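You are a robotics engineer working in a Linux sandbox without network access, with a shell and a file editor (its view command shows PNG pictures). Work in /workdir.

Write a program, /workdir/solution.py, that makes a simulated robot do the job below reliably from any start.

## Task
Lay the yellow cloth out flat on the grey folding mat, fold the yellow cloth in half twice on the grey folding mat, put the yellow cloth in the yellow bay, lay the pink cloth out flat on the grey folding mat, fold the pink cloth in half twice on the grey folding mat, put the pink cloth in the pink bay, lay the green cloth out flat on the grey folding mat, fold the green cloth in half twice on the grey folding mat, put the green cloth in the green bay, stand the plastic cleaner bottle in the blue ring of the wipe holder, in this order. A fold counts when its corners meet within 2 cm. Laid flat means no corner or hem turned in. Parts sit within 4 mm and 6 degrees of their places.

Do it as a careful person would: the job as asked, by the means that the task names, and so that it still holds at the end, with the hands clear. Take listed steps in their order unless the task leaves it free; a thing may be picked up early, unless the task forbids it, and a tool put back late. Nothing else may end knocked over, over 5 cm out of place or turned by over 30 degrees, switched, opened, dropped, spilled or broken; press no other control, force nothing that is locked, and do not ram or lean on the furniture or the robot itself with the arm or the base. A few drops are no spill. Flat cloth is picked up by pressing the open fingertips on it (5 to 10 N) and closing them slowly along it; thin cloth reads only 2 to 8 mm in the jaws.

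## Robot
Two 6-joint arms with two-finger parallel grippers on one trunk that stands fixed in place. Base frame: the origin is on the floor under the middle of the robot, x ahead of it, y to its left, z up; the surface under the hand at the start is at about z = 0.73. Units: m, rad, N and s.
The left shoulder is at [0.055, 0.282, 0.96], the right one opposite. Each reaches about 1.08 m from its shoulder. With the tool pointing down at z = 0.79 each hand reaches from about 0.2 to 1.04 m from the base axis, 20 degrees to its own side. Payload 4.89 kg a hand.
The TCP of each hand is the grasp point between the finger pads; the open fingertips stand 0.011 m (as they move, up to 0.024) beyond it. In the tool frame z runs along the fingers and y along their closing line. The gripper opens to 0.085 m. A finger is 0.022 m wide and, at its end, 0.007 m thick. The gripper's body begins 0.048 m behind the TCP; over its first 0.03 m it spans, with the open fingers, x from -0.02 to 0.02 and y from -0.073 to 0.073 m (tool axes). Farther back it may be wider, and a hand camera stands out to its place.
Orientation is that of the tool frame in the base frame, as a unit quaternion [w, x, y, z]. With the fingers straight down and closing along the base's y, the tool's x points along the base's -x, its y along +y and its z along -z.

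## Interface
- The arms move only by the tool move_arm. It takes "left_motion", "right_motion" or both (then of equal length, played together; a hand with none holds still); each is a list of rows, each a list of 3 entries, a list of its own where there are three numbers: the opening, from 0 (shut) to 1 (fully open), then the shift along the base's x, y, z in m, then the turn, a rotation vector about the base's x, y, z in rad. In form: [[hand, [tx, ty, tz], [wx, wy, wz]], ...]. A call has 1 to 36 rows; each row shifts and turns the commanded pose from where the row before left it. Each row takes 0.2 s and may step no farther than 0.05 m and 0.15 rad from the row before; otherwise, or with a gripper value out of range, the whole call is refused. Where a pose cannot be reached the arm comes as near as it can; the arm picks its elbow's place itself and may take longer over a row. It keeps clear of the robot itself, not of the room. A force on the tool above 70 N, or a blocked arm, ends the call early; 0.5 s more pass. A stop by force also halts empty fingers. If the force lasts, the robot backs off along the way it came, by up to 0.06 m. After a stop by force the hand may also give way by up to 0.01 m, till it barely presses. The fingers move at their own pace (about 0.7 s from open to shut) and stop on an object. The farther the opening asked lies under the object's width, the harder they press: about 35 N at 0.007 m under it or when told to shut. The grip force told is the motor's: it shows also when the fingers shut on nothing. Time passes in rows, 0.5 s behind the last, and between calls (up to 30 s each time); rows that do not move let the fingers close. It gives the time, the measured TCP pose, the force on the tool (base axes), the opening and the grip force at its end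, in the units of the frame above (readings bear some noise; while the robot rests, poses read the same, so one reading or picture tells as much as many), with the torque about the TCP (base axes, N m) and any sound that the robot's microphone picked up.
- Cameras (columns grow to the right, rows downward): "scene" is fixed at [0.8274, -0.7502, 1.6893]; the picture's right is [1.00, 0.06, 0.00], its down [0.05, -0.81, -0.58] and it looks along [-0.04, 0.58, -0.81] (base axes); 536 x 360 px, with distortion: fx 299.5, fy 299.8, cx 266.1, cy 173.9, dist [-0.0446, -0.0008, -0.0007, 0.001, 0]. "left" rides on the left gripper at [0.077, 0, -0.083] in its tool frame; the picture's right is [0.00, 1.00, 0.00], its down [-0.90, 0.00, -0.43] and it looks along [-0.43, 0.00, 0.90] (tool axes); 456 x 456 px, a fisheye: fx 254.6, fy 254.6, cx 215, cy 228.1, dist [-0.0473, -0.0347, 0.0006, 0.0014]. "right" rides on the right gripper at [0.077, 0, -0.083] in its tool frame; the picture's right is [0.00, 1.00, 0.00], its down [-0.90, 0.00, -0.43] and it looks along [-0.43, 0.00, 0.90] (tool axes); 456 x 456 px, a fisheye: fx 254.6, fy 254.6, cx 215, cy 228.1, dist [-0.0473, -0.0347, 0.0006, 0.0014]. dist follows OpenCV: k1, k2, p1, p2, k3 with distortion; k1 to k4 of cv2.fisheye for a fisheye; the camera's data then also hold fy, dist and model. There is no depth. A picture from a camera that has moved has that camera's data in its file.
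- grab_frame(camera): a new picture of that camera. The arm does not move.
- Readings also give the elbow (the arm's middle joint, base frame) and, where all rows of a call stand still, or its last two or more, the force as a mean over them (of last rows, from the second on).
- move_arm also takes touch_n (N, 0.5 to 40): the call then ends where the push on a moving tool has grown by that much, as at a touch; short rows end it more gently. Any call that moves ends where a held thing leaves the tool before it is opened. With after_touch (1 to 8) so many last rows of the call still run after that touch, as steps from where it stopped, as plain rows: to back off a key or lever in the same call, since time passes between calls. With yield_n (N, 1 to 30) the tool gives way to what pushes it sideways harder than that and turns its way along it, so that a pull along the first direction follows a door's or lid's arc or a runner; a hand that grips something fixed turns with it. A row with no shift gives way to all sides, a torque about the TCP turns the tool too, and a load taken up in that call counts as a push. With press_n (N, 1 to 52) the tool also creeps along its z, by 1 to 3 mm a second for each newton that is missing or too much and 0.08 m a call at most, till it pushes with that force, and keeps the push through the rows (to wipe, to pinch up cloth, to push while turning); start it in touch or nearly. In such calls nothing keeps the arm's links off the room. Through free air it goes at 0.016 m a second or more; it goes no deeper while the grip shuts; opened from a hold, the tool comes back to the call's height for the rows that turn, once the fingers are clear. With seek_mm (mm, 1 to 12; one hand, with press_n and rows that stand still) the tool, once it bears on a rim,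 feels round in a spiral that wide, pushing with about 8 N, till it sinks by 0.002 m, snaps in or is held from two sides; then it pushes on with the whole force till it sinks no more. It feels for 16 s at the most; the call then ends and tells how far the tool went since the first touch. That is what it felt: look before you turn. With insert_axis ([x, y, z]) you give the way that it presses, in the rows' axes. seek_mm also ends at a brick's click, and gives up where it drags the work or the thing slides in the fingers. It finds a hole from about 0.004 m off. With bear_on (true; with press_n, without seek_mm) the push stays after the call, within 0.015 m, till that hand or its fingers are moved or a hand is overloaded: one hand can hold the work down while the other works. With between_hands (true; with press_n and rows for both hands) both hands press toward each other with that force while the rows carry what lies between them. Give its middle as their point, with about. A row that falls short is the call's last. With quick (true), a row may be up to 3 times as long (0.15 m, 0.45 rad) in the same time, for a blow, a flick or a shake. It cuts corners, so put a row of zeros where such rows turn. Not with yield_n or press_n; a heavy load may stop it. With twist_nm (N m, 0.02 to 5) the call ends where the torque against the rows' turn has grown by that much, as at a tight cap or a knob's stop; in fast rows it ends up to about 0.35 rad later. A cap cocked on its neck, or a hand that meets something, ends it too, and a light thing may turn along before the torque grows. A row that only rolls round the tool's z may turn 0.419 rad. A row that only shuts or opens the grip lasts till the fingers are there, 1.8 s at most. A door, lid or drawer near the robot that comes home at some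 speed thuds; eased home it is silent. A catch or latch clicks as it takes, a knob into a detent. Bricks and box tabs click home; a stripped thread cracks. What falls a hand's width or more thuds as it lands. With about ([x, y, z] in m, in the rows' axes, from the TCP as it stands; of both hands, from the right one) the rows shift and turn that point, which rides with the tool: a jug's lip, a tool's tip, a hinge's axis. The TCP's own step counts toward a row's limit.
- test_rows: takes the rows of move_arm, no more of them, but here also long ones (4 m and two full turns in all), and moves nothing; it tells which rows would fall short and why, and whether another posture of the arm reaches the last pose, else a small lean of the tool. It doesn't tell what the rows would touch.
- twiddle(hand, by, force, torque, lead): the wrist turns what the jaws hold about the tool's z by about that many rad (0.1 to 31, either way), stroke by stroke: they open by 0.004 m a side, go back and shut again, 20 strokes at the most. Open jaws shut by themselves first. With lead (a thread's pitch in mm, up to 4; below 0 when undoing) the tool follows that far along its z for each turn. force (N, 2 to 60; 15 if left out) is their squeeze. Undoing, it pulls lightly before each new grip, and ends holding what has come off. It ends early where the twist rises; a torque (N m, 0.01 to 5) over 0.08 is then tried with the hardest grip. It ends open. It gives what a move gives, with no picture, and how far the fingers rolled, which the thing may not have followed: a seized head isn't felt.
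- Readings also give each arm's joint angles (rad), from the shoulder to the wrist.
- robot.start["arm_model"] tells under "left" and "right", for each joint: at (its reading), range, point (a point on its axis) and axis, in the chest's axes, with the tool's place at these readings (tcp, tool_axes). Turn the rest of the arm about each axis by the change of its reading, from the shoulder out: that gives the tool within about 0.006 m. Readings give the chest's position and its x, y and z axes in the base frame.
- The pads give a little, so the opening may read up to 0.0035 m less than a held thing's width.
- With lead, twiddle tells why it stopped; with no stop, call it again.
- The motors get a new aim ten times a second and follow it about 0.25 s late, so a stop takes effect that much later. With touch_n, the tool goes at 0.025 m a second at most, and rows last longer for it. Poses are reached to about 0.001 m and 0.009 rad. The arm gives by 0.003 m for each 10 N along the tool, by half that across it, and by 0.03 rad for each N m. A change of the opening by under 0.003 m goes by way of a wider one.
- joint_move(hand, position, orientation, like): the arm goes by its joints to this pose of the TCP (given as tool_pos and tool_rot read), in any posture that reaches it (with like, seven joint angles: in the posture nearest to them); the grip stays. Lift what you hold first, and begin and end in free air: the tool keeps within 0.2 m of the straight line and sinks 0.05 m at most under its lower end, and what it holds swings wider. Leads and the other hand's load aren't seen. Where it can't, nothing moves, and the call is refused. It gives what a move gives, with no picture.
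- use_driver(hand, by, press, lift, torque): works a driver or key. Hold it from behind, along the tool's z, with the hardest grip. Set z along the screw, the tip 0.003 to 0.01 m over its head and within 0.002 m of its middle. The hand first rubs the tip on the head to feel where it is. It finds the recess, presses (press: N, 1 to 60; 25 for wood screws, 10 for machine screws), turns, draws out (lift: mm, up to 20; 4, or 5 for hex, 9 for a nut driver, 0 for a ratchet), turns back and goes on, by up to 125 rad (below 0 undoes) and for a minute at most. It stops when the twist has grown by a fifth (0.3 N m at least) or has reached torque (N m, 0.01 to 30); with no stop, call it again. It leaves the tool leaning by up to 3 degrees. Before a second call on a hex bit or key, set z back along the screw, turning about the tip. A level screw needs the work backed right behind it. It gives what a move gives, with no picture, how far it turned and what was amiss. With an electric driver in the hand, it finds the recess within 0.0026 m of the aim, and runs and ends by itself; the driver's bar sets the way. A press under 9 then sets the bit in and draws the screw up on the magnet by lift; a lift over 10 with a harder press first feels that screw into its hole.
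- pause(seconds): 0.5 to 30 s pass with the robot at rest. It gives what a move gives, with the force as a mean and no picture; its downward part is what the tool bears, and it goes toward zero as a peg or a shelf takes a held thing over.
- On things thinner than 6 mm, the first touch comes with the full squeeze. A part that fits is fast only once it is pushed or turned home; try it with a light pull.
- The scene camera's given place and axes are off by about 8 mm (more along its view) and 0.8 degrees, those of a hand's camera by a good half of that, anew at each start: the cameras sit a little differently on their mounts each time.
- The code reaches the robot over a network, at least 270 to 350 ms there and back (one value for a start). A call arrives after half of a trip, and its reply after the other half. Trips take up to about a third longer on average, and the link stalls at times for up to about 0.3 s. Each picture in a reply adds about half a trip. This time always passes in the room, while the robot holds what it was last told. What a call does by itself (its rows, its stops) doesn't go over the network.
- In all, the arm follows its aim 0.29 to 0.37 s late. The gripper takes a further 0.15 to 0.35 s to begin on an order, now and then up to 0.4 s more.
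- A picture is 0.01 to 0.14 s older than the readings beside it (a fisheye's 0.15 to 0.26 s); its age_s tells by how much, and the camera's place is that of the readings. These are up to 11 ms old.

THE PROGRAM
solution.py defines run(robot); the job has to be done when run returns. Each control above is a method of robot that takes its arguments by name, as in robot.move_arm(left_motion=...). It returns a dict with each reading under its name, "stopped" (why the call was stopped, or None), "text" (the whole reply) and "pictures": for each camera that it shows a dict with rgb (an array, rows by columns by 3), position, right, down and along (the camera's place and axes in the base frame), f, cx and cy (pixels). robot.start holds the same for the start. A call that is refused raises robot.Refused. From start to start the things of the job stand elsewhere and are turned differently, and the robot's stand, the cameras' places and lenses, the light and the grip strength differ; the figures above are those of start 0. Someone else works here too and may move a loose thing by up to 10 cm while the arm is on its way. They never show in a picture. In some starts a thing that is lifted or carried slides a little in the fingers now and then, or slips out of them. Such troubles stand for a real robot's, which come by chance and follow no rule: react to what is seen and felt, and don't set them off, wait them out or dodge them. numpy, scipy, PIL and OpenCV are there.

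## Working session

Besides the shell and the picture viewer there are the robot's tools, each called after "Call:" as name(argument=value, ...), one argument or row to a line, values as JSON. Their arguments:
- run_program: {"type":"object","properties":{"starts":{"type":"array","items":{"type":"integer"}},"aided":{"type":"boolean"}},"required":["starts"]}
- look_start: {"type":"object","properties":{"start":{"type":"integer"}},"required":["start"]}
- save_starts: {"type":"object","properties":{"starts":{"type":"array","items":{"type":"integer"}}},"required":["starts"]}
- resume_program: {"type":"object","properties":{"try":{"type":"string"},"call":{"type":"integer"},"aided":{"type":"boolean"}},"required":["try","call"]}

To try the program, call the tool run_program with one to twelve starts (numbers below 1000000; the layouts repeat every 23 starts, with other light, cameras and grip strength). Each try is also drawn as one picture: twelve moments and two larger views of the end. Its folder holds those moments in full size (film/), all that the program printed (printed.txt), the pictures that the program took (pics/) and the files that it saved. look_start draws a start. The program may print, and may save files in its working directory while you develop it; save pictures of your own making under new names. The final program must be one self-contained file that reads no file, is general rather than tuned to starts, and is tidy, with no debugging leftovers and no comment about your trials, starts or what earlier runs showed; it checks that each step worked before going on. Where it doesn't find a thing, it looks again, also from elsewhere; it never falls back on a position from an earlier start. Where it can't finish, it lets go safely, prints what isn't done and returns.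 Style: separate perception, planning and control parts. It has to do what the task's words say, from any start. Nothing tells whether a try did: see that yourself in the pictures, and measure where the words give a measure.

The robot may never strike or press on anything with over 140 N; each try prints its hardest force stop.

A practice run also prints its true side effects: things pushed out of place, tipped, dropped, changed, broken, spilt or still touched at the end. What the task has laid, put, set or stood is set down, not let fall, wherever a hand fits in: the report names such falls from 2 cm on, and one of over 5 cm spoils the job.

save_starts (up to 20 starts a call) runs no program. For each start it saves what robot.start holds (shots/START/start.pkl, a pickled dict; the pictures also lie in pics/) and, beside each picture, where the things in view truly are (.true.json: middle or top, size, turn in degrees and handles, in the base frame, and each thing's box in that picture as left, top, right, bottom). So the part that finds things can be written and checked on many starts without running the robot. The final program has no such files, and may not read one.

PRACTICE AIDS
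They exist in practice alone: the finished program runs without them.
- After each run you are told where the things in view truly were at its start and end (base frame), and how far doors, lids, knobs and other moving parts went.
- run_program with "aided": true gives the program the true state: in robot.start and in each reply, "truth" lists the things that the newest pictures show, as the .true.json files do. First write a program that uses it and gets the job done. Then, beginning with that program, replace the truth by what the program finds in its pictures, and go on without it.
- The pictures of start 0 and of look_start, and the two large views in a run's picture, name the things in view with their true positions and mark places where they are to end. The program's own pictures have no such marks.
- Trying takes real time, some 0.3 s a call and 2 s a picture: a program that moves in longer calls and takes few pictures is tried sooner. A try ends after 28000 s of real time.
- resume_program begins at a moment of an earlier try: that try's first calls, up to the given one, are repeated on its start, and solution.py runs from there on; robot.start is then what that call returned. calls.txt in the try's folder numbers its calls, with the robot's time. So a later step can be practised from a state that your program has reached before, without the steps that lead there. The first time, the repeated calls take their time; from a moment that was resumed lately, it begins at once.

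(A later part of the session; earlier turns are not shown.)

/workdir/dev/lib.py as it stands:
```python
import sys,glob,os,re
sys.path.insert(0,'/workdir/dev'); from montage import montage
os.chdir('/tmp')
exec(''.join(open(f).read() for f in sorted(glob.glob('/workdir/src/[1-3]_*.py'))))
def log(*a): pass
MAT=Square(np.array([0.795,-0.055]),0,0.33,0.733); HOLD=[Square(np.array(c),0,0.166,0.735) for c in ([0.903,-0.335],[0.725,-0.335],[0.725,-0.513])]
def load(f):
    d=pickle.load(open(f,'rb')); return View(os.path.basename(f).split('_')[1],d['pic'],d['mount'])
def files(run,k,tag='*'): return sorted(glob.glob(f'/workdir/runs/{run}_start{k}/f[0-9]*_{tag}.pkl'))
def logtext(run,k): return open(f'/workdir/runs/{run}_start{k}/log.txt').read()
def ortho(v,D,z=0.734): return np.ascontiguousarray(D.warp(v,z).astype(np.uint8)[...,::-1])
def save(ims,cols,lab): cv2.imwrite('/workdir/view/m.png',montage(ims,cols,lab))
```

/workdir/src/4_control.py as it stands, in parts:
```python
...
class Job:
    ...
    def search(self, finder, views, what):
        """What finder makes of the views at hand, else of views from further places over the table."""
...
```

View /workdir/view/m.png

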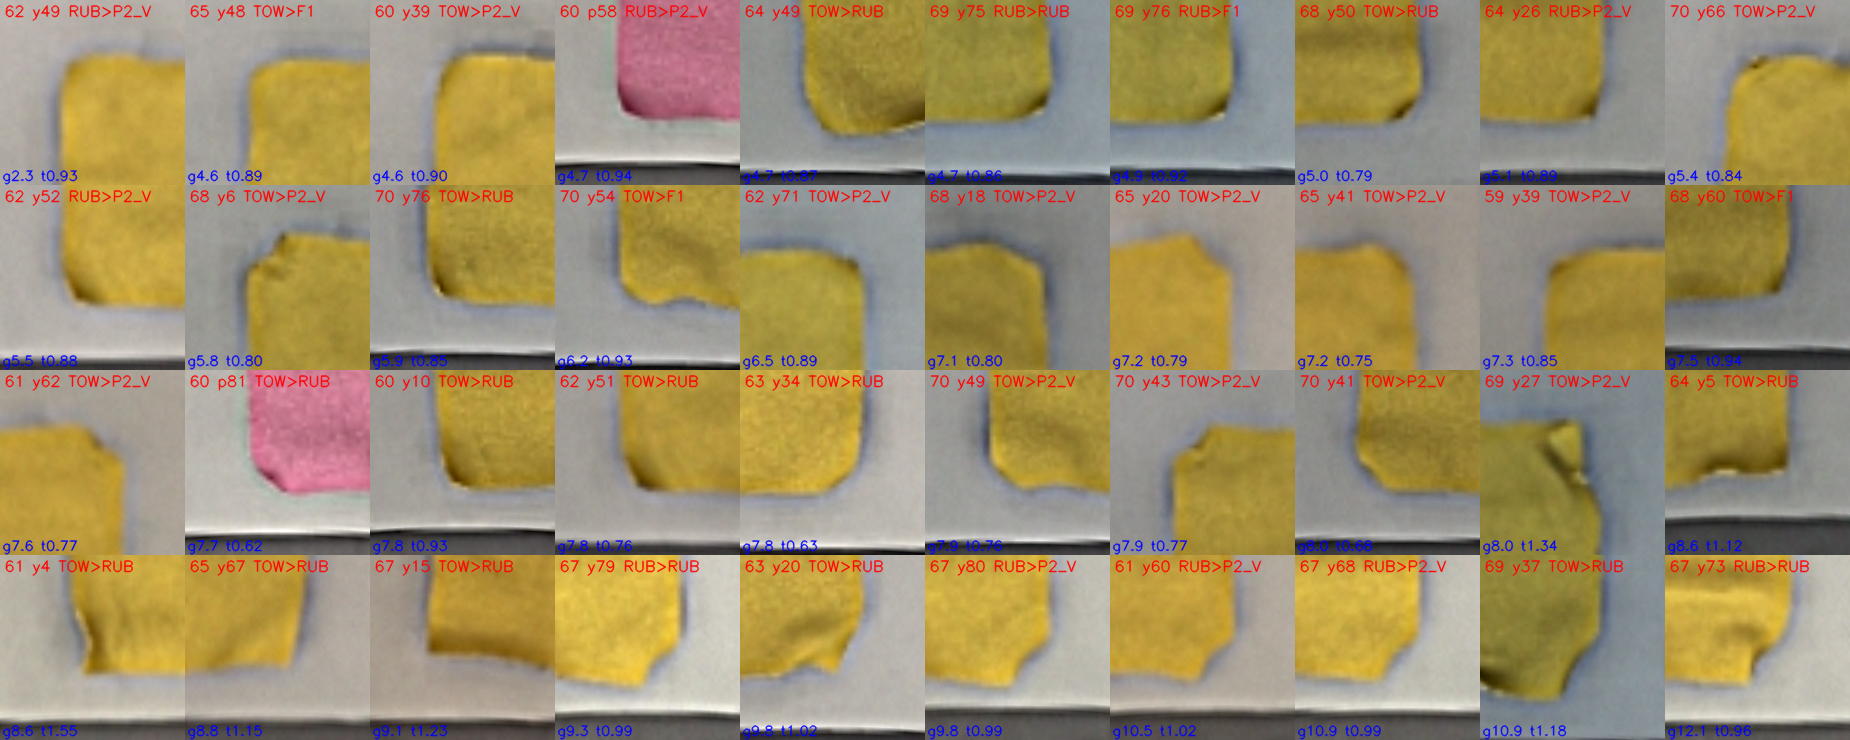

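```bash
cd /workdir; python3 dev/seq.py 016 0.0016 8 '63:y(3[89]|4[0-9]|5[0-3])$' '61:y(2[1-8])$' '59:y(7[6-9]|8[0-3])$'; grep -n -A26 "SEE y43" runs/016_start63/log.txt | cut -c1-230
```

```text
1331:SEE y43 area 0.0271 centre [0.8257, -0.0303] sides [0.2965, 0.1647, 0.1506, 0.1787] gaps [0.0489, 0.0073, 0.028, 0.006] stray 0.0196 skew 0.9521 yaw 0.5197
1332-FOLDS None
1333-options [('S', 0.13), ('S', 0.13), ('S', 0.14), ('S', 0.13), ('S', 0.13), ('S', 0.09)]
1334-chosen S0.13 {'left': ([0.727, 0.04], -3.02), 'right': ([0.829, -0.146], -1.79)}
1335-t 1237.4 real 3603 rows 15 {} []
1336-     left [0.7258, 0.0396, 0.7583] err [-0.7, 0.0, 0.0] yaw 0.13 lean 0.00 F [0.2, -0.4, 0.0] gap 0.038 0.1
1337-     right [0.8288, -0.1454, 0.7587] err [0.1, 0.1, 0.4] yaw 1.35 lean 0.00 F [0.3, -0.4, 0.0] gap 0.0375 0.1
1338-t 1244.0 real 3623 rows 4 {'press_n': 9.0} []
1339-     left [0.726, 0.0413, 0.7587] err [-0.5, 1.7, 0.4] yaw 0.13 lean 0.00 F [-3.6, 6.6, 8.3] gap 0.004 4.6
1340-     right [0.8283, -0.145, 0.7586] err [-0.4, 0.5, 0.3] yaw 1.35 lean 0.00 F [-3.5, 2.4, 9.2] gap 0.003 14.8
1341-t 1246.0 real 3630 rows 2 {} []
1342-     left [0.7263, 0.0401, 0.759] err [0.3, -1.2, -0.2] yaw 0.13 lean 0.01 F [0.2, 0.8, 3.7] gap 0.0 28.6
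1343-     right [0.8285, -0.1454, 0.7587] err [0.2, -0.4, -0.4] yaw 1.36 lean 0.01 F [-0.2, 2.3, 2.8] gap 0.0024 15.2
1344-PINCH {'left': 0.0, 'right': 0.0024}
1345-t 1249.1 real 3640 rows 6 {} []
1346-     left [0.7351, 0.0384, 0.7568] err [-0.4, -2.3, -1.5] yaw 0.13 lean 0.00 F [0.0, 0.4, 1.6] gap 0.0422 0.5
1347-t 1252.1 real 3653 rows 4 {'press_n': 9.0} []
1348-     left [0.7365, 0.0403, 0.759] err [1.0, -0.4, 0.7] yaw 0.13 lean 0.00 F [-2.4, 6.4, 11.9] gap 0.0018 34.6
1349-t 1253.4 real 3657 rows 2 {} []
1350-     left [0.7361, 0.0405, 0.7593] err [-0.4, 0.2, -0.2] yaw 0.12 lean 0.01 F [-0.9, 7.3, 4.6] gap 0.0018 34.7
1351-PINCH {'left': 0.0018, 'right': 0.0024}
1352-t 1255.1 real 3663 rows 13 {} ['stopped in row 5 (left hand): the held thing left the tool; the commanded pose is now the measured one']
1353-     left [0.7287, 0.037, 0.8674] err [-239.1, -16.1, -132.4] yaw -0.40 lean 0.45 F [-0.2, 0.7, -0.1] gap 0.0 28.3
1354-     right [0.8254, -0.1427, 0.8602] err [-144.5, 19.2, -139.7] yaw 0.82 lean 0.33 F [-0.2, 0.0, 1.2] gap 0.0 0.1
1355-SETBACK stopped in row 5 (left hand): the held thing left the tool; the commanded pose is now the measured one
1356-MODE {'hem': 'L', 'bite': 0.034, 'peek': False, 'folds': None}
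1357-t 1257.5 real 3665 rows 4 {} []
```

View /workdir/view/m.png

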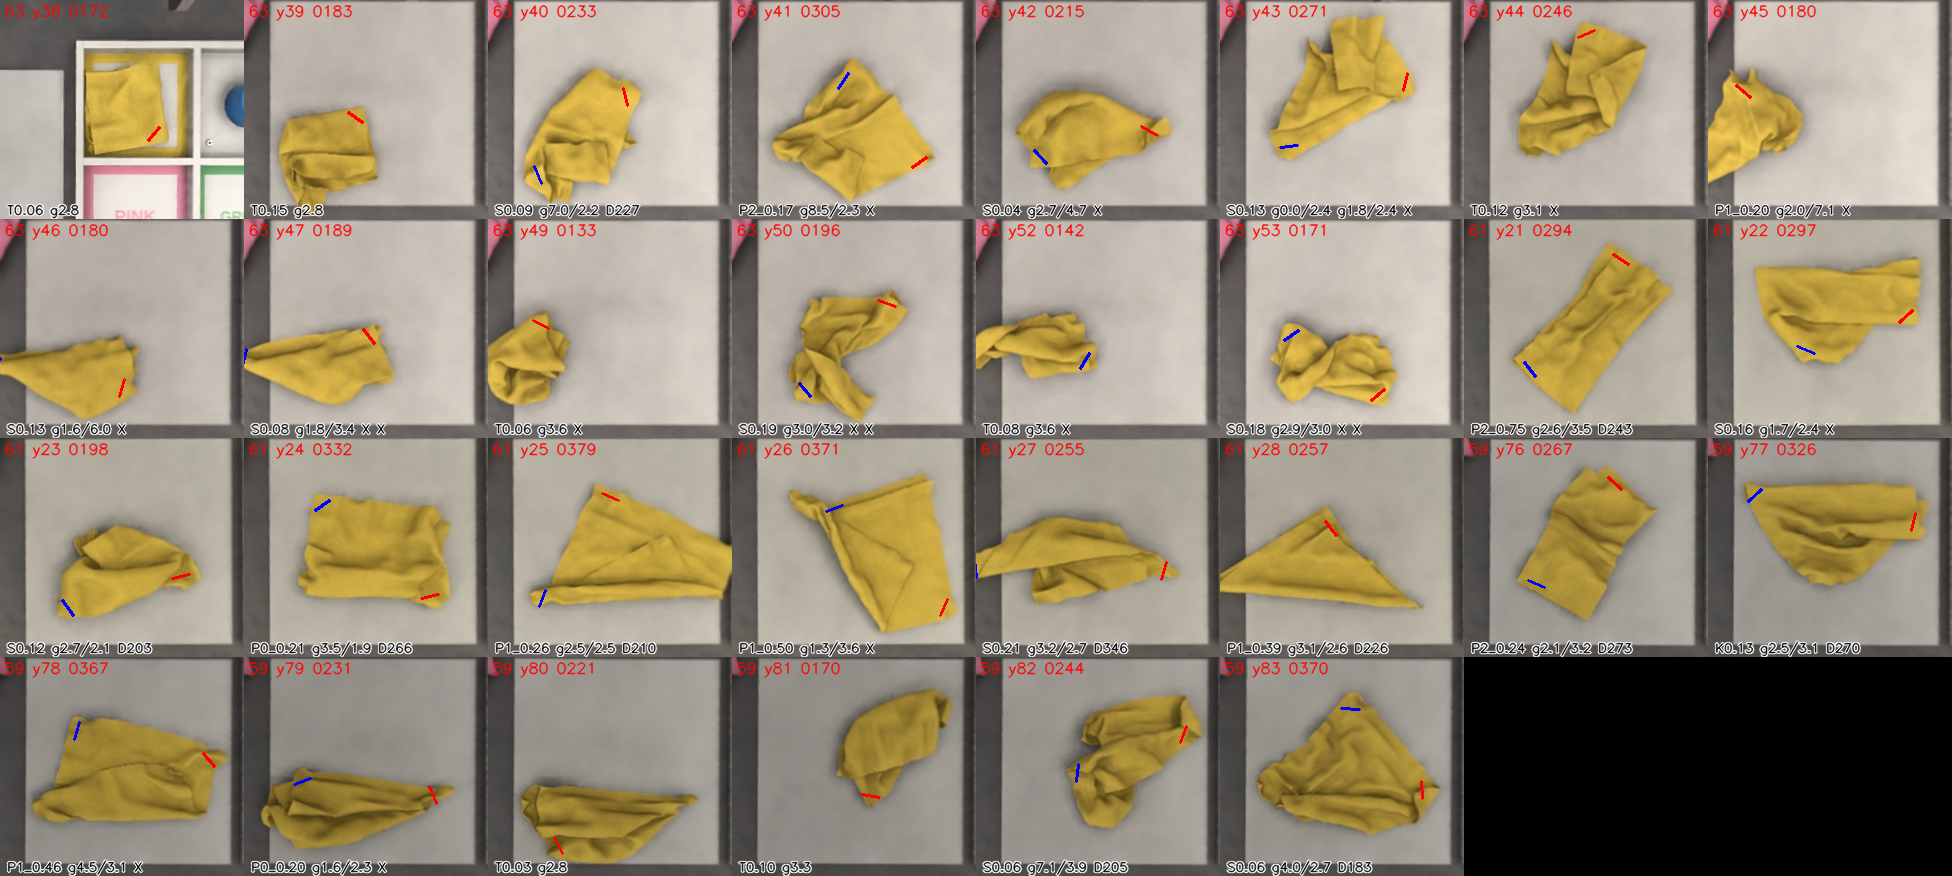

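```bash
cd /workdir; awk '/SEE y41/,/SEE y56/' runs/016_start63/log.txt | grep -E "^(SEE|chosen|PINCH|SETBACK)|right \[|stopped" | cut -c1-170 | awk '/^PINCH/{p=5} /^SEE/{print substr($0,1,8)} p>0{print; p--}' | head -90; cat runs/016_start63/printed.txt | tail; tail -5 runs/016_start63/calls.txt | cut -c1-200
```

```text
SEE y41 
PINCH {'left': 0.0085, 'right': 0.0023}
t 1196.3 real 3498 rows 12 {} ['stopped in row 12 (left hand): the held thing left the tool; the commanded pose is now the measured one']
     right [0.6071, -0.1503, 0.9761] err [19.5, -6.7, -20.9] yaw 1.57 lean 0.00 F [-0.3, 1.6, -1.9] gap 0.0023 8.7
SETBACK stopped in row 12 (left hand): the held thing left the tool; the commanded pose is now the measured one
     right [0.712, -0.1497, 0.9769] err [0.5, 0.8, 0.8] yaw 1.40 lean 0.01 F [0.7, -0.3, 0.0] gap 0.0023 8.0
SEE y42 
PINCH {'left': 0.0027, 'right': 0.0047}
t 1226.4 real 3590 rows 10 {} ['stopped in row 10 (left hand): the held thing left the tool; the commanded pose is now the measured one']
     right [0.898, -0.1393, 0.9668] err [-71.9, 6.7, -32.7] yaw -0.86 lean 0.33 F [-1.4, -0.2, 3.0] gap 0.0 28.1
SETBACK stopped in row 10 (left hand): the held thing left the tool; the commanded pose is now the measured one
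     right [0.8979, -0.1406, 0.9622] err [-0.1, -1.3, -4.6] yaw -0.74 lean 0.22 F [0.2, -0.1, -0.3] gap 0.0299 0.1
SEE y43 
PINCH {'left': 0.0, 'right': 0.0024}
PINCH {'left': 0.0018, 'right': 0.0024}
t 1255.1 real 3663 rows 13 {} ['stopped in row 5 (left hand): the held thing left the tool; the commanded pose is now the measured one']
     right [0.8254, -0.1427, 0.8602] err [-144.5, 19.2, -139.7] yaw 0.82 lean 0.33 F [-0.2, 0.0, 1.2] gap 0.0 0.1
SETBACK stopped in row 5 (left hand): the held thing left the tool; the commanded pose is now the measured one
     right [0.8257, -0.143, 0.9013] err [0.3, -0.3, -1.7] yaw 1.36 lean 0.01 F [-0.4, -0.6, -0.1] gap 0.0301 0.1
SEE y44 
PINCH {'right': 0.0031}
t 1277.8 real 3718 rows 14 {} ['stopped in row 14 (right hand): the held thing left the tool; the commanded pose is now the measured one']
     right [0.8954, -0.2217, 1.0967] err [-0.6, -0.2, -1.8] yaw -0.92 lean 0.15 F [-0.7, 0.0, -0.2] gap 0.0 27.8
SETBACK stopped in row 14 (right hand): the held thing left the tool; the commanded pose is now the measured one
     right [0.8952, -0.2227, 1.0964] err [-0.2, -1.0, -0.3] yaw -0.92 lean 0.15 F [0.2, -0.2, 1.0] gap 0.0299 0.0
SEE y45 
PINCH {'left': 0.002, 'right': 0.0071}
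t 1298.6 real 3770 rows 14 {} ['stopped in row 14 (right hand): the held thing left the tool; the commanded pose is now the measured one']
     right [0.635, -0.1009, 0.9718] err [47.4, 39.8, -25.2] yaw 1.57 lean 0.00 F [0.0, -0.3, -0.4] gap 0.0 28.1
SETBACK stopped in row 14 (right hand): the held thing left the tool; the commanded pose is now the measured one
     right [0.6351, -0.099, 0.9718] err [0.1, 1.9, 0.0] yaw 1.73 lean 0.01 F [0.1, 0.7, 0.5] gap 0.0299 0.1
SEE y46 
PINCH {'left': 0.0016, 'right': 0.006}
t 1326.3 real 3847 rows 11 {} ['stopped in row 8 (right hand): the held thing left the tool; the commanded pose is now the measured one']
     right [0.7767, -0.085, 0.9229] err [-193.2, 75.7, -75.7] yaw 1.52 lean 0.33 F [0.2, -1.9, -1.3] gap 0.0 28.4
SETBACK stopped in row 8 (right hand): the held thing left the tool; the commanded pose is now the measured one
     right [0.7754, -0.0822, 0.9222] err [-1.3, 2.8, -0.7] yaw 1.36 lean 0.09 F [0.7, -0.1, -0.4] gap 0.03 0.0
SEE y47 
PINCH {'left': 0.0018, 'right': 0.0034}
t 1352.6 real 3912 rows 9 {} ['stops so far: 1, the hardest at 70 N', 'stopped in row 8 (right hand): the force on the tool passed its limit at 70 N (the readings are fro
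     right [0.6697, -0.1012, 0.9345] err [82.1, 54.3, -62.5] yaw -1.07 lean 0.00 F [1.0, 3.3, -3.8] gap 0.002 34.7
SETBACK stopped in row 8 (right hand): the force on the tool passed its limit at 70 N (the readings are from after the stop); the commanded pose is now the measured one
     right [0.7127, -0.1023, 0.9354] err [1.3, -1.0, 0.9] yaw -0.99 lean 0.01 F [0.1, 1.1, -1.1] gap 0.002 35.2
SEE y49 
PINCH {'right': 0.0036}
t 1377.4 real 3966 rows 12 {} ['stops so far: 1, the hardest at 70 N', 'stopped in row 12 (right hand): the held thing left the tool; the commanded pose is now the measur
     right [0.8701, -0.1507, 1.0451] err [-25.9, 70.8, -53.4] yaw -0.92 lean 0.15 F [-0.8, -1.9, -0.2] gap 0.0004 28.4
SETBACK stopped in row 12 (right hand): the held thing left the tool; the commanded pose is now the measured one
     right [0.87, -0.1487, 1.0442] err [-0.1, 2.0, -0.9] yaw -0.79 lean 0.06 F [0.8, -0.6, -0.3] gap 0.03 0.1
SEE y50 
PINCH {'left': 0.003, 'right': 0.0032}
t 1397.2 real 4013 rows 15 {} ['stops so far: 1, the hardest at 70 N', 'stopped in row 5 (left hand): the held thing left the tool; the commanded pose is now the measured
     right [0.8234, -0.0941, 0.8609] err [-146.5, 57.9, -137.8] yaw -1.19 lean 0.33 F [0.3, 0.6, -0.3] gap 0.0024 34.9
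SETBACK stopped in row 5 (left hand): the held thing left the tool; the commanded pose is now the measured one
     right [0.8229, -0.0953, 0.9035] err [-0.5, -1.2, -0.5] yaw -0.35 lean 0.01 F [0.0, 0.4, 0.0] gap 0.0024 34.7
SEE y52 
PINCH {'left': 0.0036}
t 1425.9 real 4069 rows 10 {} ['stops so far: 1, the hardest at 70 N', 'stopped in row 9 (left hand): the held thing left the tool; the commanded pose is now the measured
SETBACK stopped in row 9 (left hand): the held thing left the tool; the commanded pose is now the measured one
     right [0.5991, -0.4589, 1.01] err [-0.3, 0.1, -0.2] yaw 0.00 lean 0.00 F [-0.4, 0.1, -0.7] gap 0.0296 0.1
     right [0.8034, -0.164, 0.9763] err [-1.4, 0.9, 0.3] yaw 0.00 lean 0.00 F [-0.7, -0.1, 0.4] gap 0.0853 0.1
SEE y53 
PINCH {'left': 0.0029, 'right': 0.003}
t 1447.6 real 4108 rows 9 {} ['stops so far: 1, the hardest at 70 N', 'stopped in row 9 (left hand): the held thing left the tool; the commanded pose is now the measured 
     right [0.6192, -0.1265, 0.9456] err [31.6, 12.0, -51.4] yaw 1.33 lean 0.00 F [5.0, 3.7, -8.3] gap 0.0018 34.8
SETBACK stopped in row 9 (left hand): the held thing left the tool; the commanded pose is now the measured one
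     right [0.7063, -0.1263, 0.9537] err [-5.3, 0.3, 8.1] yaw 1.12 lean 0.01 F [-0.5, 1.6, -0.8] gap 0.0018 35.0
SEE y55 
PINCH {'right': 0.0028}
t 1476.7 real 4160 rows 12 {} ['stops so far: 1, the hardest at 70 N', 'stopped in row 7 (right hand): the held thing left the tool; the commanded pose is now the measure
     right [0.6739, 0.0295, 0.9334] err [34.0, -92.0, -163.6] yaw -0.92 lean 0.00 F [1.1, -0.3, -1.6] gap 0.0002 0.0
SETBACK stopped in row 7 (right hand): the held thing left the tool; the commanded pose is now the measured one
     right [0.6726, 0.0303, 0.9352] err [-1.3, 0.8, 1.8] yaw -0.02 lean 0.01 F [0.1, 0.0, 0.6] gap 0.0305 0.0
SEE y56 
Stopped, as the yellow cloth would not lie as it should. Not done: the yellow cloth is not folded and in its bay; the pink cloth is not folded and in its bay; the green cloth is not folded and in its bay; the bottle is not in its ring.
785 2076.9 s move_arm
786 2078.2 s move_arm
787 2080.8 s move_arm
788 2083.4 s move_arm
789 2088.0 s move_arm
```

```bash
cd /workdir; ls runs/016_start63/film runs/016_start63 | head -30; awk '/SEE y39/,/SEE y42/' runs/016_start63/log.txt | cut -c1-200 | grep -v options | head -80; python3 dev/seq.py 016 0.0016 8 '63:y(5[5-9]|[678][0-9])$'
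```

```text
runs/016_start63:
calls.txt
f001_scene_cal.pkl
f002_left_cal.pkl
f003_right_cal.pkl
f004_left_cal.pkl
f005_right_cal.pkl
f006_right_bays.pkl
f007_right_bays.pkl
f008_left_y0.pkl
f009_right_y0.pkl
f010_left_y0.pkl
f011_left_y0.pkl
f012_left_y1.pkl
f013_right_y1.pkl
f014_left_y2.pkl
f015_right_y2.pkl
f016_left_y3.pkl
f017_right_y3.pkl
f018_scene_y3.pkl
f019_left_y4.pkl
f020_right_y4.pkl
f021_left_y5.pkl
f022_right_y5.pkl
f023_scene_y5.pkl
f024_left_y6.pkl
f025_right_y6.pkl
f026_left_y7.pkl
f027_right_y7.pkl
f028_left_y8.pkl
SEE y39 area 0.0183 centre [0.7132, 0.0182] sides [0.1436, 0.1102, 0.149, 0.1541] gaps [0.012, 0.0029, 0.0018, 0.0238] stray 0.0159 skew 0.2567 yaw 0.4818
FOLDS None
chosen T0.15 {'right': ([0.773, -0.028], -0.61)}
t 1128.3 real 3287 rows 14 {} []
     left [0.5998, 0.3811, 1.0117] err [-0.2, 1.1, 0.7] yaw 0.00 lean 0.00 F [0.4, -0.1, 0.4] gap 0.0849 0.0
     right [0.7724, -0.0284, 0.7583] err [-0.4, -0.7, 0.0] yaw -0.61 lean 0.00 F [0.9, -0.3, 1.3] gap 0.0374 0.1
t 1134.9 real 3308 rows 4 {'press_n': 9.0} []
     right [0.7732, -0.0281, 0.7591] err [0.4, -0.4, 0.8] yaw -0.61 lean 0.00 F [-0.3, -2.1, 8.3] gap 0.0035 3.7
t 1136.3 real 3312 rows 2 {} []
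     right [0.7732, -0.0282, 0.7594] err [0.0, -0.1, -0.2] yaw -0.61 lean 0.00 F [0.1, -0.6, 3.3] gap 0.0028 3.6
PINCH {'right': 0.0028}
t 1139.3 real 3323 rows 10 {} []
     right [0.8955, -0.2217, 1.0965] err [-0.5, -0.2, -2.0] yaw -0.92 lean 0.15 F [0.1, -0.1, -0.6] gap 0.0028 3.1
t 1142.7 real 3338 rows 12 {} []
     right [0.6761, 0.0735, 0.7607] err [-0.1, -0.2, 0.7] yaw -0.92 lean 0.00 F [2.9, -2.7, 5.9] gap 0.0025 35.2
t 1145.3 real 3348 rows 6 {'press_n': 5.0} []
     right [0.6833, 0.0631, 0.7586] err [-1.3, 0.6, 0.8] yaw -0.92 lean 0.00 F [0.0, 1.6, 1.6] gap 0.0423 0.3
t 1149.0 real 3353 rows 14 {} []
     left [0.8046, 0.0548, 0.9765] err [-0.2, -0.3, 0.5] yaw 0.00 lean 0.00 F [-0.4, 0.3, -0.5] gap 0.0849 0.1
     right [0.804, -0.1656, 0.9765] err [-0.8, -0.7, 0.5] yaw 0.00 lean 0.00 F [-0.6, 0.2, -0.1] gap 0.0847 0.1
MODE {'hem': 'L', 'bite': 0.034, 'peek': False, 'folds': None}
look 129 left y40
look 130 right y40
SEE y40 area 0.0233 centre [0.7406, 0.0006] sides [0.2079, 0.1016, 0.216, 0.1446] gaps [0.0445, 0.0121, 0.0096, 0.0263] stray 0.0387 skew 0.1906 yaw -0.4139
FOLDS None
chosen S0.09 {'left': ([0.681, 0.071], 1.94), 'right': ([0.805, -0.069], -1.33)}
t 1154.8 real 3361 rows 18 {} []
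     left [0.6814, 0.0709, 0.7584] err [0.8, 0.1, 0.1] yaw -1.20 lean 0.00 F [1.1, -0.8, 1.8] gap 0.0379 0.5
     right [0.8053, -0.068, 0.7582] err [0.1, 1.1, -0.1] yaw 1.81 lean 0.00 F [-0.5, -0.1, -0.4] gap 0.0379 0.0
t 1157.2 real 3370 rows 4 {'press_n': 9.0} []
     left [0.6821, 0.0705, 0.7598] err [1.5, -0.3, 1.5] yaw -1.20 lean 0.00 F [3.0, 1.5, 10.1] gap 0.0074 34.6
     right [0.806, -0.0691, 0.7585] err [0.8, -0.0, 0.2] yaw 1.81 lean 0.00 F [-2.5, 2.1, 9.8] gap 0.0022 34.4
t 1158.6 real 3377 rows 2 {} []
     left [0.6815, 0.0707, 0.7602] err [-0.6, 0.2, -0.1] yaw -1.20 lean 0.00 F [1.8, 1.5, 3.7] gap 0.007 34.4
     right [0.806, -0.0692, 0.7586] err [0.0, -0.1, -0.4] yaw 1.81 lean 0.01 F [0.6, 1.5, 3.4] gap 0.0022 34.7
PINCH {'left': 0.007, 'right': 0.0022}
t 1162.1 real 3392 rows 13 {} []
     left [0.9661, 0.0421, 0.9951] err [-1.1, 0.8, -2.6] yaw -1.86 lean 0.48 F [-0.2, -0.7, -0.1] gap 0.0037 34.6
     right [0.9692, -0.1503, 0.998] err [-0.7, -0.3, -1.5] yaw 1.16 lean 0.33 F [0.0, 0.5, 0.1] gap 0.0022 35.1
t 1164.2 real 3400 rows 2 {'touch_n': 2.0} ["stopped in row 1 (left hand): the force on the tool changed by as much as was asked; the commanded pose now lies on the row's line, as far along as th"]
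     left [0.9663, 0.0613, 0.9955] err [-1.0, -60.4, -2.0] yaw -1.86 lean 0.48 F [-0.3, -2.4, 0.6] gap 0.0037 34.9
     right [0.9696, -0.1699, 0.9975] err [-0.2, 60.5, -2.2] yaw 1.16 lean 0.33 F [-0.7, 2.0, -0.2] gap 0.0022 34.4
STRETCH 0.2273 0.0359
t 1167.2 real 3413 rows 10 {} []
     left [0.7141, 0.0556, 0.7651] err [1.2, -1.3, 5.1] yaw -1.86 lean 0.00 F [4.1, -1.4, 7.5] gap 0.0037 34.8
     right [0.712, -0.1664, 0.7595] err [-0.6, -0.0, -0.5] yaw 1.16 lean 0.00 F [-0.3, 1.2, 0.8] gap 0.0022 34.4
t 1174.2 real 3446 rows 6 {'press_n': 5.0} []
     left [0.716, 0.0694, 0.7599] err [-0.9, -0.9, 2.2] yaw -1.86 lean 0.00 F [-0.6, -1.8, 0.4] gap 0.0419 0.3
     right [0.7064, -0.1793, 0.7567] err [-0.6, -0.1, -1.1] yaw 1.16 lean 0.00 F [0.0, 1.3, 1.7] gap 0.0418 0.2
t 1178.7 real 3452 rows 18 {} []
     left [0.8054, 0.0559, 0.9751] err [0.6, 0.8, -0.9] yaw 0.00 lean 0.00 F [-0.2, 0.8, 0.4] gap 0.0853 0.1
     right [0.8051, -0.1651, 0.976] err [0.3, -0.2, 0.0] yaw 0.00 lean 0.00 F [-0.3, -0.4, 0.4] gap 0.0853 0.0
MODE {'hem': 'L', 'bite': 0.034, 'peek': False, 'folds': None}
look 131 left y41
look 132 right y41
SEE y41 area 0.0305 centre [0.737, -0.0445] sides [0.1563, 0.2118, 0.1949, 0.1523] gaps [0.0004, 0.0115, 0.0091, 0.001] stray 0.0102 skew 0.5161 yaw 0.4395
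FOLDS None
chosen P2_0.17 {'left': ([0.831, -0.027], 0.97), 'right': ([0.701, -0.149], -2.57)}
t 1185.1 real 3461 rows 21 {} []
     left [0.8301, -0.0274, 0.7585] err [-0.8, -0.4, 0.2] yaw -2.17 lean 0.00 F [-0.3, -0.3, 1.4] gap 0.0378 0.1
     right [0.7017, -0.1493, 0.759] err [0.6, -0.3, 0.7] yaw 0.57 lean 0.00 F [-0.1, 0.1, 0.0] gap 0.0379 0.0
t 1191.7 real 3481 rows 4 {'press_n': 9.0} []
     left [0.8331, -0.0287, 0.7592] err [2.2, -1.7, 0.9] yaw -2.17 lean 0.00 F [2.9, -2.2, 8.0] gap 0.0085 26.1
     right [0.7002, -0.1472, 0.7588] err [-0.9, 1.8, 0.5] yaw 0.57 lean 0.00 F [-2.2, 4.8, 9.5] gap 0.0033 9.2
t 1193.0 real 3486 rows 2 {} []
     left [0.8327, -0.0283, 0.7594] err [-0.4, 0.4, -0.3] yaw -2.18 lean 0.01 F [2.3, -0.9, 3.5] gap 0.0085 25.8
     right [0.7003, -0.1483, 0.7592] err [0.1, -1.1, -0.1] yaw 0.57 lean 0.01 F [-1.5, 1.0, 2.9] gap 0.0023 8.1
PINCH {'left': 0.0085, 'right': 0.0023}
t 1196.3 real 3498 rows 12 {} ['stopped in row 12 (left hand): the held thing left the tool; the commanded pose is now the measured one']
     left [0.6303, 0.0299, 0.9737] err [42.4, -4.6, -23.3] yaw -1.57 lean 0.00 F [0.8, -0.4, -0.4] gap 0.0001 28.5
     right [0.6071, -0.1503, 0.9761] err [19.5, -6.7, -20.9] yaw 1.57 lean 0.00 F [-0.3, 1.6, -1.9] gap 0.0023 8.7
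SETBACK stopped in row 12 (left hand): the held thing left the tool; the commanded pose is now the measured one
MODE {'hem': 'L', 'bite': 0.034, 'peek': False, 'folds': None}
t 1199.0 real 3506 rows 6 {} []
     left [0.631, 0.0295, 0.974] err [0.7, -0.4, 0.3] yaw -1.68 lean 0.01 F [0.0, 0.1, -0.2] gap 0.0301 0.0
     right [0.712, -0.1497, 0.9769] err [0.5, 0.8, 0.8] yaw 1.40 lean 0.01 F [0.7, -0.3, 0.0] gap 0.0023 8.0
t 1203.4 real 3518 rows 17 {} []
     left [0.6016, 0.3805, 1.0115] err [1.6, 0.5, 0.5] yaw 0.00 lean 0.00 F [0.1, -0.1, -0.1] gap 0.0852 0.0
     right [0.7406, 0.1678, 1.077] err [0.3, 0.7, 0.7] yaw 1.40 lean 0.24 F [-0.5, -2.5, -7.0] gap 0.0023 8.5
t 1206.6 real 3529 rows 11 {} []
```

View /workdir/view/m.png

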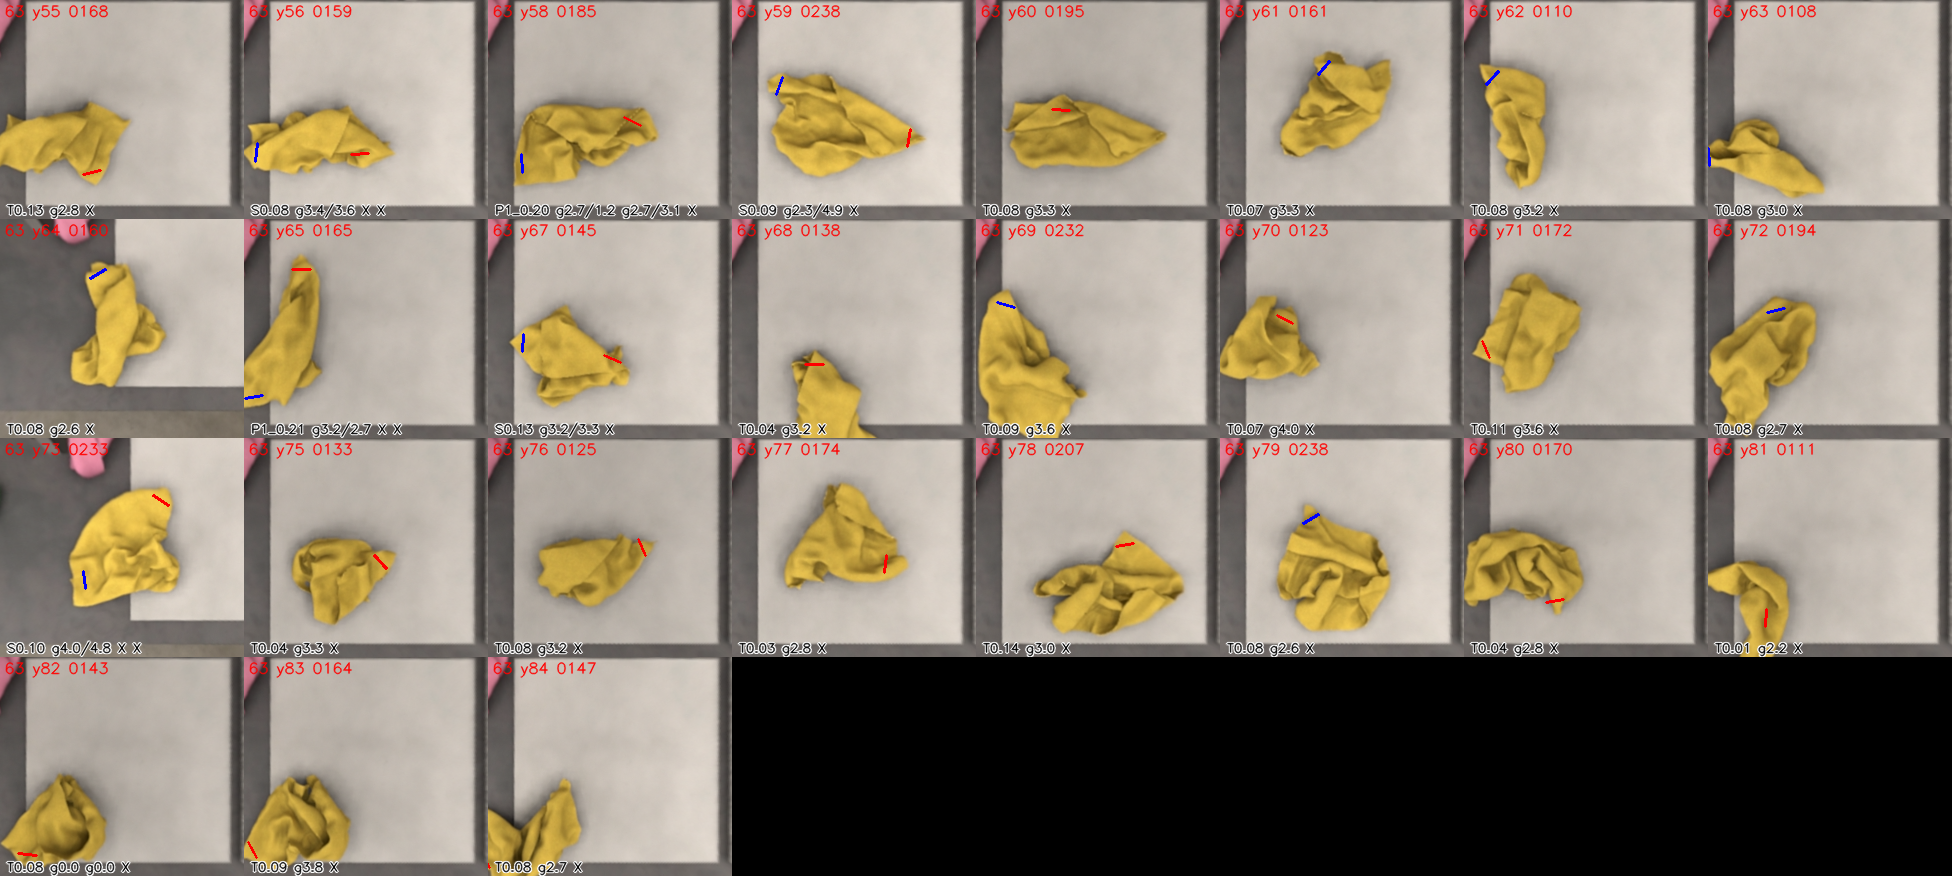

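```bash
cd /workdir; cat > dev/t2.py <<'E'
exec(open('/workdir/dev/lib.py').read())
import collections
D=collections.defaultdict(list); A=collections.defaultdict(list)
for d in sorted(glob.glob('/workdir/runs/016_start*')):
    k=d.split('start')[-1]
    for b in re.split(r'\n(?=MODE)',logtext('016',k)):
        m=re.search(r'chosen ([A-Z]+\d?_?[DV]?)',b)
        if not m or 'SETBACK' in b: continue
        calls=re.split(r'\n(?=t \d)',b[m.start():])
        for i,c in enumerate(calls):
            f=[eval(x)[2] for x in re.findall(r' F (\[.*?\])',c)]
            if i==1: A[m.group(1)]+=f
            if i>1 and "'press_n': 5.0" in c: D[m.group(1)]+=[eval(x)[2] for x in re.findall(r' F (\[.*?\])',calls[i-1])]
for n,X in (('lay',D),('approach',A)):
    for a,v in X.items(): print(n,a,len(v),np.round(np.percentile(v,[10,50,90,97,100]),1))
E
python3 dev/t2.py; grep -h -B3 "SETBACK.*force" runs/016_start*/log.txt | cut -c1-190; grep -h COVER runs/016_start*/log.txt | awk '{print $2}' | sort -n | head -12 | tr '\n' ' '
```

```text
lay T0 143 [ 4.4  7.7 12.6 14.9 19.1]
lay S0 204 [ 0.   1.7  7.7 11.2 15.2]
lay P1_ 110 [ 0.   1.8  5.7  7.7 14.2]
lay ST 43 [0.7 3.2 7.3 8.2 9.2]
lay K0 70 [-0.1  1.6  4.8  7.3  9.4]
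lay P2_ 42 [0.4 2.7 8.5 9.3 9.6]
lay P0_ 8 [0.1 1.8 3.8 5.5 6.2]
approach T0 286 [-0.6  0.4  2.4  4.7 10.1]
approach S0 204 [-0.3  0.5  3.   5.  13.1]
approach P2_V 242 [-0.4  0.3  2.   3.2  6.5]
approach TOW 330 [-0.6  0.2  1.4  3.3  5.6]
approach P1_ 110 [-0.4  0.4  1.9  3.2  5.3]
approach RUB3 4 [-0.6 -0.4  0.1  0.2  0.2]
approach RUB1 128 [-0.5  0.1  1.7  2.7  8.5]
approach F1 142 [-0.5  0.3  1.7  2.6  4.5]
approach F2 110 [-0.5  0.3  2.2  2.9  4.9]
approach ST 86 [-0.6  0.   0.8  1.1  1.4]
approach C0 6 [-0.2  1.5  3.8  4.8  5.2]
approach K0 70 [-0.4  0.4  2.9  3.5  5.6]
approach P2_ 42 [-0.3  0.4  3.2  3.7  5.5]
approach P2_D 98 [-0.5  0.1  1.6  3.   6.3]
approach RUB2 18 [-0.7 -0.2  0.5  0.7  0.8]
approach RUB7 2 [-1.2 -0.5  0.2  0.3  0.4]
approach P0_ 8 [-0.4  0.2  1.   1.1  1.2]
approach RUB8 6 [-0.4  0.   0.5  0.7  0.8]
approach RUB6 2 [0.1 0.2 0.4 0.4 0.4]
approach RUB9 2 [-0.9 -0.3  0.3  0.5  0.5]
t 146.9 real 493 rows 17 {'press_n': 9.0} ['stops so far: 1, the hardest at 70 N', 'stopped in row 14 (left hand): the force on the tool passed its limit at 70 N (the readings are from after
     left [0.8425, 0.0616, 0.7571] err [-52.2, 0.9, -2.8] yaw -0.01 lean 0.00 F [-5.3, 1.6, 5.5] gap 0.012 0.0
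     right [0.8498, -0.1605, 0.7586] err [-43.6, 12.7, -1.3] yaw -0.01 lean 0.00 F [1.5, -0.1, 2.2] gap 0.012 0.1
SETBACK stopped in row 14 (left hand): the force on the tool passed its limit at 70 N (the readings are from after the stop); the commanded pose is now the measured one
--
t 1967.1 real 5349 rows 4 {'press_n': 9.0} ['stops so far: 1, the hardest at 70 N', 'stopped in row 4 (right hand): the force on the tool passed its limit at 70 N (the readings are from afte
     left [0.8203, -0.0042, 0.7608] err [2.1, 5.2, 4.4] yaw -2.24 lean 0.30 F [-1.1, 0.3, 3.0] gap 0.0048 14.5
     right [0.7547, -0.0894, 0.7591] err [0.5, 0.9, -1.4] yaw 0.90 lean 0.30 F [0.2, -0.4, 0.9] gap 0.0 24.4
SETBACK stopped in row 4 (right hand): the force on the tool passed its limit at 70 N (the readings are from after the stop); the commanded pose is now the measured one
--
t 1352.6 real 3912 rows 9 {} ['stops so far: 1, the hardest at 70 N', 'stopped in row 8 (right hand): the force on the tool passed its limit at 70 N (the readings are from after the stop); t
     left [0.6556, 0.0939, 0.9455] err [67.7, 47.6, -51.5] yaw -1.99 lean 0.00 F [-0.6, 0.2, 0.5] gap 0.0017 34.4
     right [0.6697, -0.1012, 0.9345] err [82.1, 54.3, -62.5] yaw -1.07 lean 0.00 F [1.0, 3.3, -3.8] gap 0.002 34.7
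SETBACK stopped in row 8 (right hand): the force on the tool passed its limit at 70 N (the readings are from after the stop); the commanded pose is now the measured one
--
t 1695.5 real 4629 rows 17 {} ['stops so far: 2, the hardest at 70 N', 'stopped in row 17 (right hand): the force on the tool passed its limit at 70 N (the readings are from after the stop);
     left [0.5985, 0.0743, 0.9727] err [10.6, 19.8, -24.3] yaw -1.57 lean 0.00 F [1.2, -0.7, -2.8] gap 0.0025 34.5
     right [0.6365, -0.121, 0.9593] err [48.9, 42.7, -37.7] yaw -0.79 lean 0.00 F [0.9, -0.4, 0.7] gap 0.0 27.8
SETBACK stopped in row 17 (right hand): the force on the tool passed its limit at 70 N (the readings are from after the stop); the commanded pose is now the measured one
--
t 1667.8 real 4547 rows 19 {'press_n': 9.0} ['stops so far: 1, the hardest at 70 N', 'stopped in row 12 (right hand): the force on the tool passed its limit at 70 N (the readings are from af
     left [0.8148, 0.0573, 0.7589] err [-85.1, -4.5, -1.0] yaw -0.00 lean 0.00 F [-2.3, 0.2, 2.4] gap 0.0116 0.1
     right [0.8094, -0.1789, 0.7573] err [-89.4, -3.0, -2.6] yaw -0.00 lean 0.00 F [-1.9, -2.1, 4.0] gap 0.0115 0.1
SETBACK stopped in row 12 (right hand): the force on the tool passed its limit at 70 N (the readings are from after the stop); the commanded pose is now the measured one
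--
t 1948.9 real 5219 rows 18 {'press_n': 9.0} ['stops so far: 1, the hardest at 70 N', 'stopped in row 13 (right hand): the force on the tool passed its limit at 70 N (the readings are from af
     left [0.8348, 0.0608, 0.7586] err [-64.0, -0.2, -1.3] yaw -0.00 lean 0.00 F [2.3, 0.8, 3.6] gap 0.0117 0.0
     right [0.83, -0.1687, 0.7572] err [-67.7, 4.3, -2.7] yaw -0.00 lean 0.00 F [4.5, -0.2, 3.9] gap 0.012 0.0
SETBACK stopped in row 13 (right hand): the force on the tool passed its limit at 70 N (the readings are from after the stop); the commanded pose is now the measured one
--
t 303.2 real 963 rows 4 {'press_n': 9.0} ['stops so far: 1, the hardest at 70 N', 'stopped in row 4 (right hand): the force on the tool passed its limit at 70 N (the readings are from after 
     left [0.8213, -0.0041, 0.7603] err [3.3, 1.6, 4.2] yaw -2.24 lean 0.30 F [-0.3, 0.0, 3.0] gap 0.0036 41.5
     right [0.7538, -0.0859, 0.7592] err [0.9, 1.9, -1.3] yaw 0.90 lean 0.30 F [-1.1, -0.4, 2.1] gap 0.0022 41.8
SETBACK stopped in row 4 (right hand): the force on the tool passed its limit at 70 N (the readings are from after the stop); the commanded pose is now the measured one
0.3474 0.4041 0.4073 0.5048 0.5196 0.546 0.5539 0.5814 0.5828 0.585 0.6022 0.6041 
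```

```bash
cd /workdir; python3 dev/f3.py 016 180 0 22 bad
```

```text
21
```

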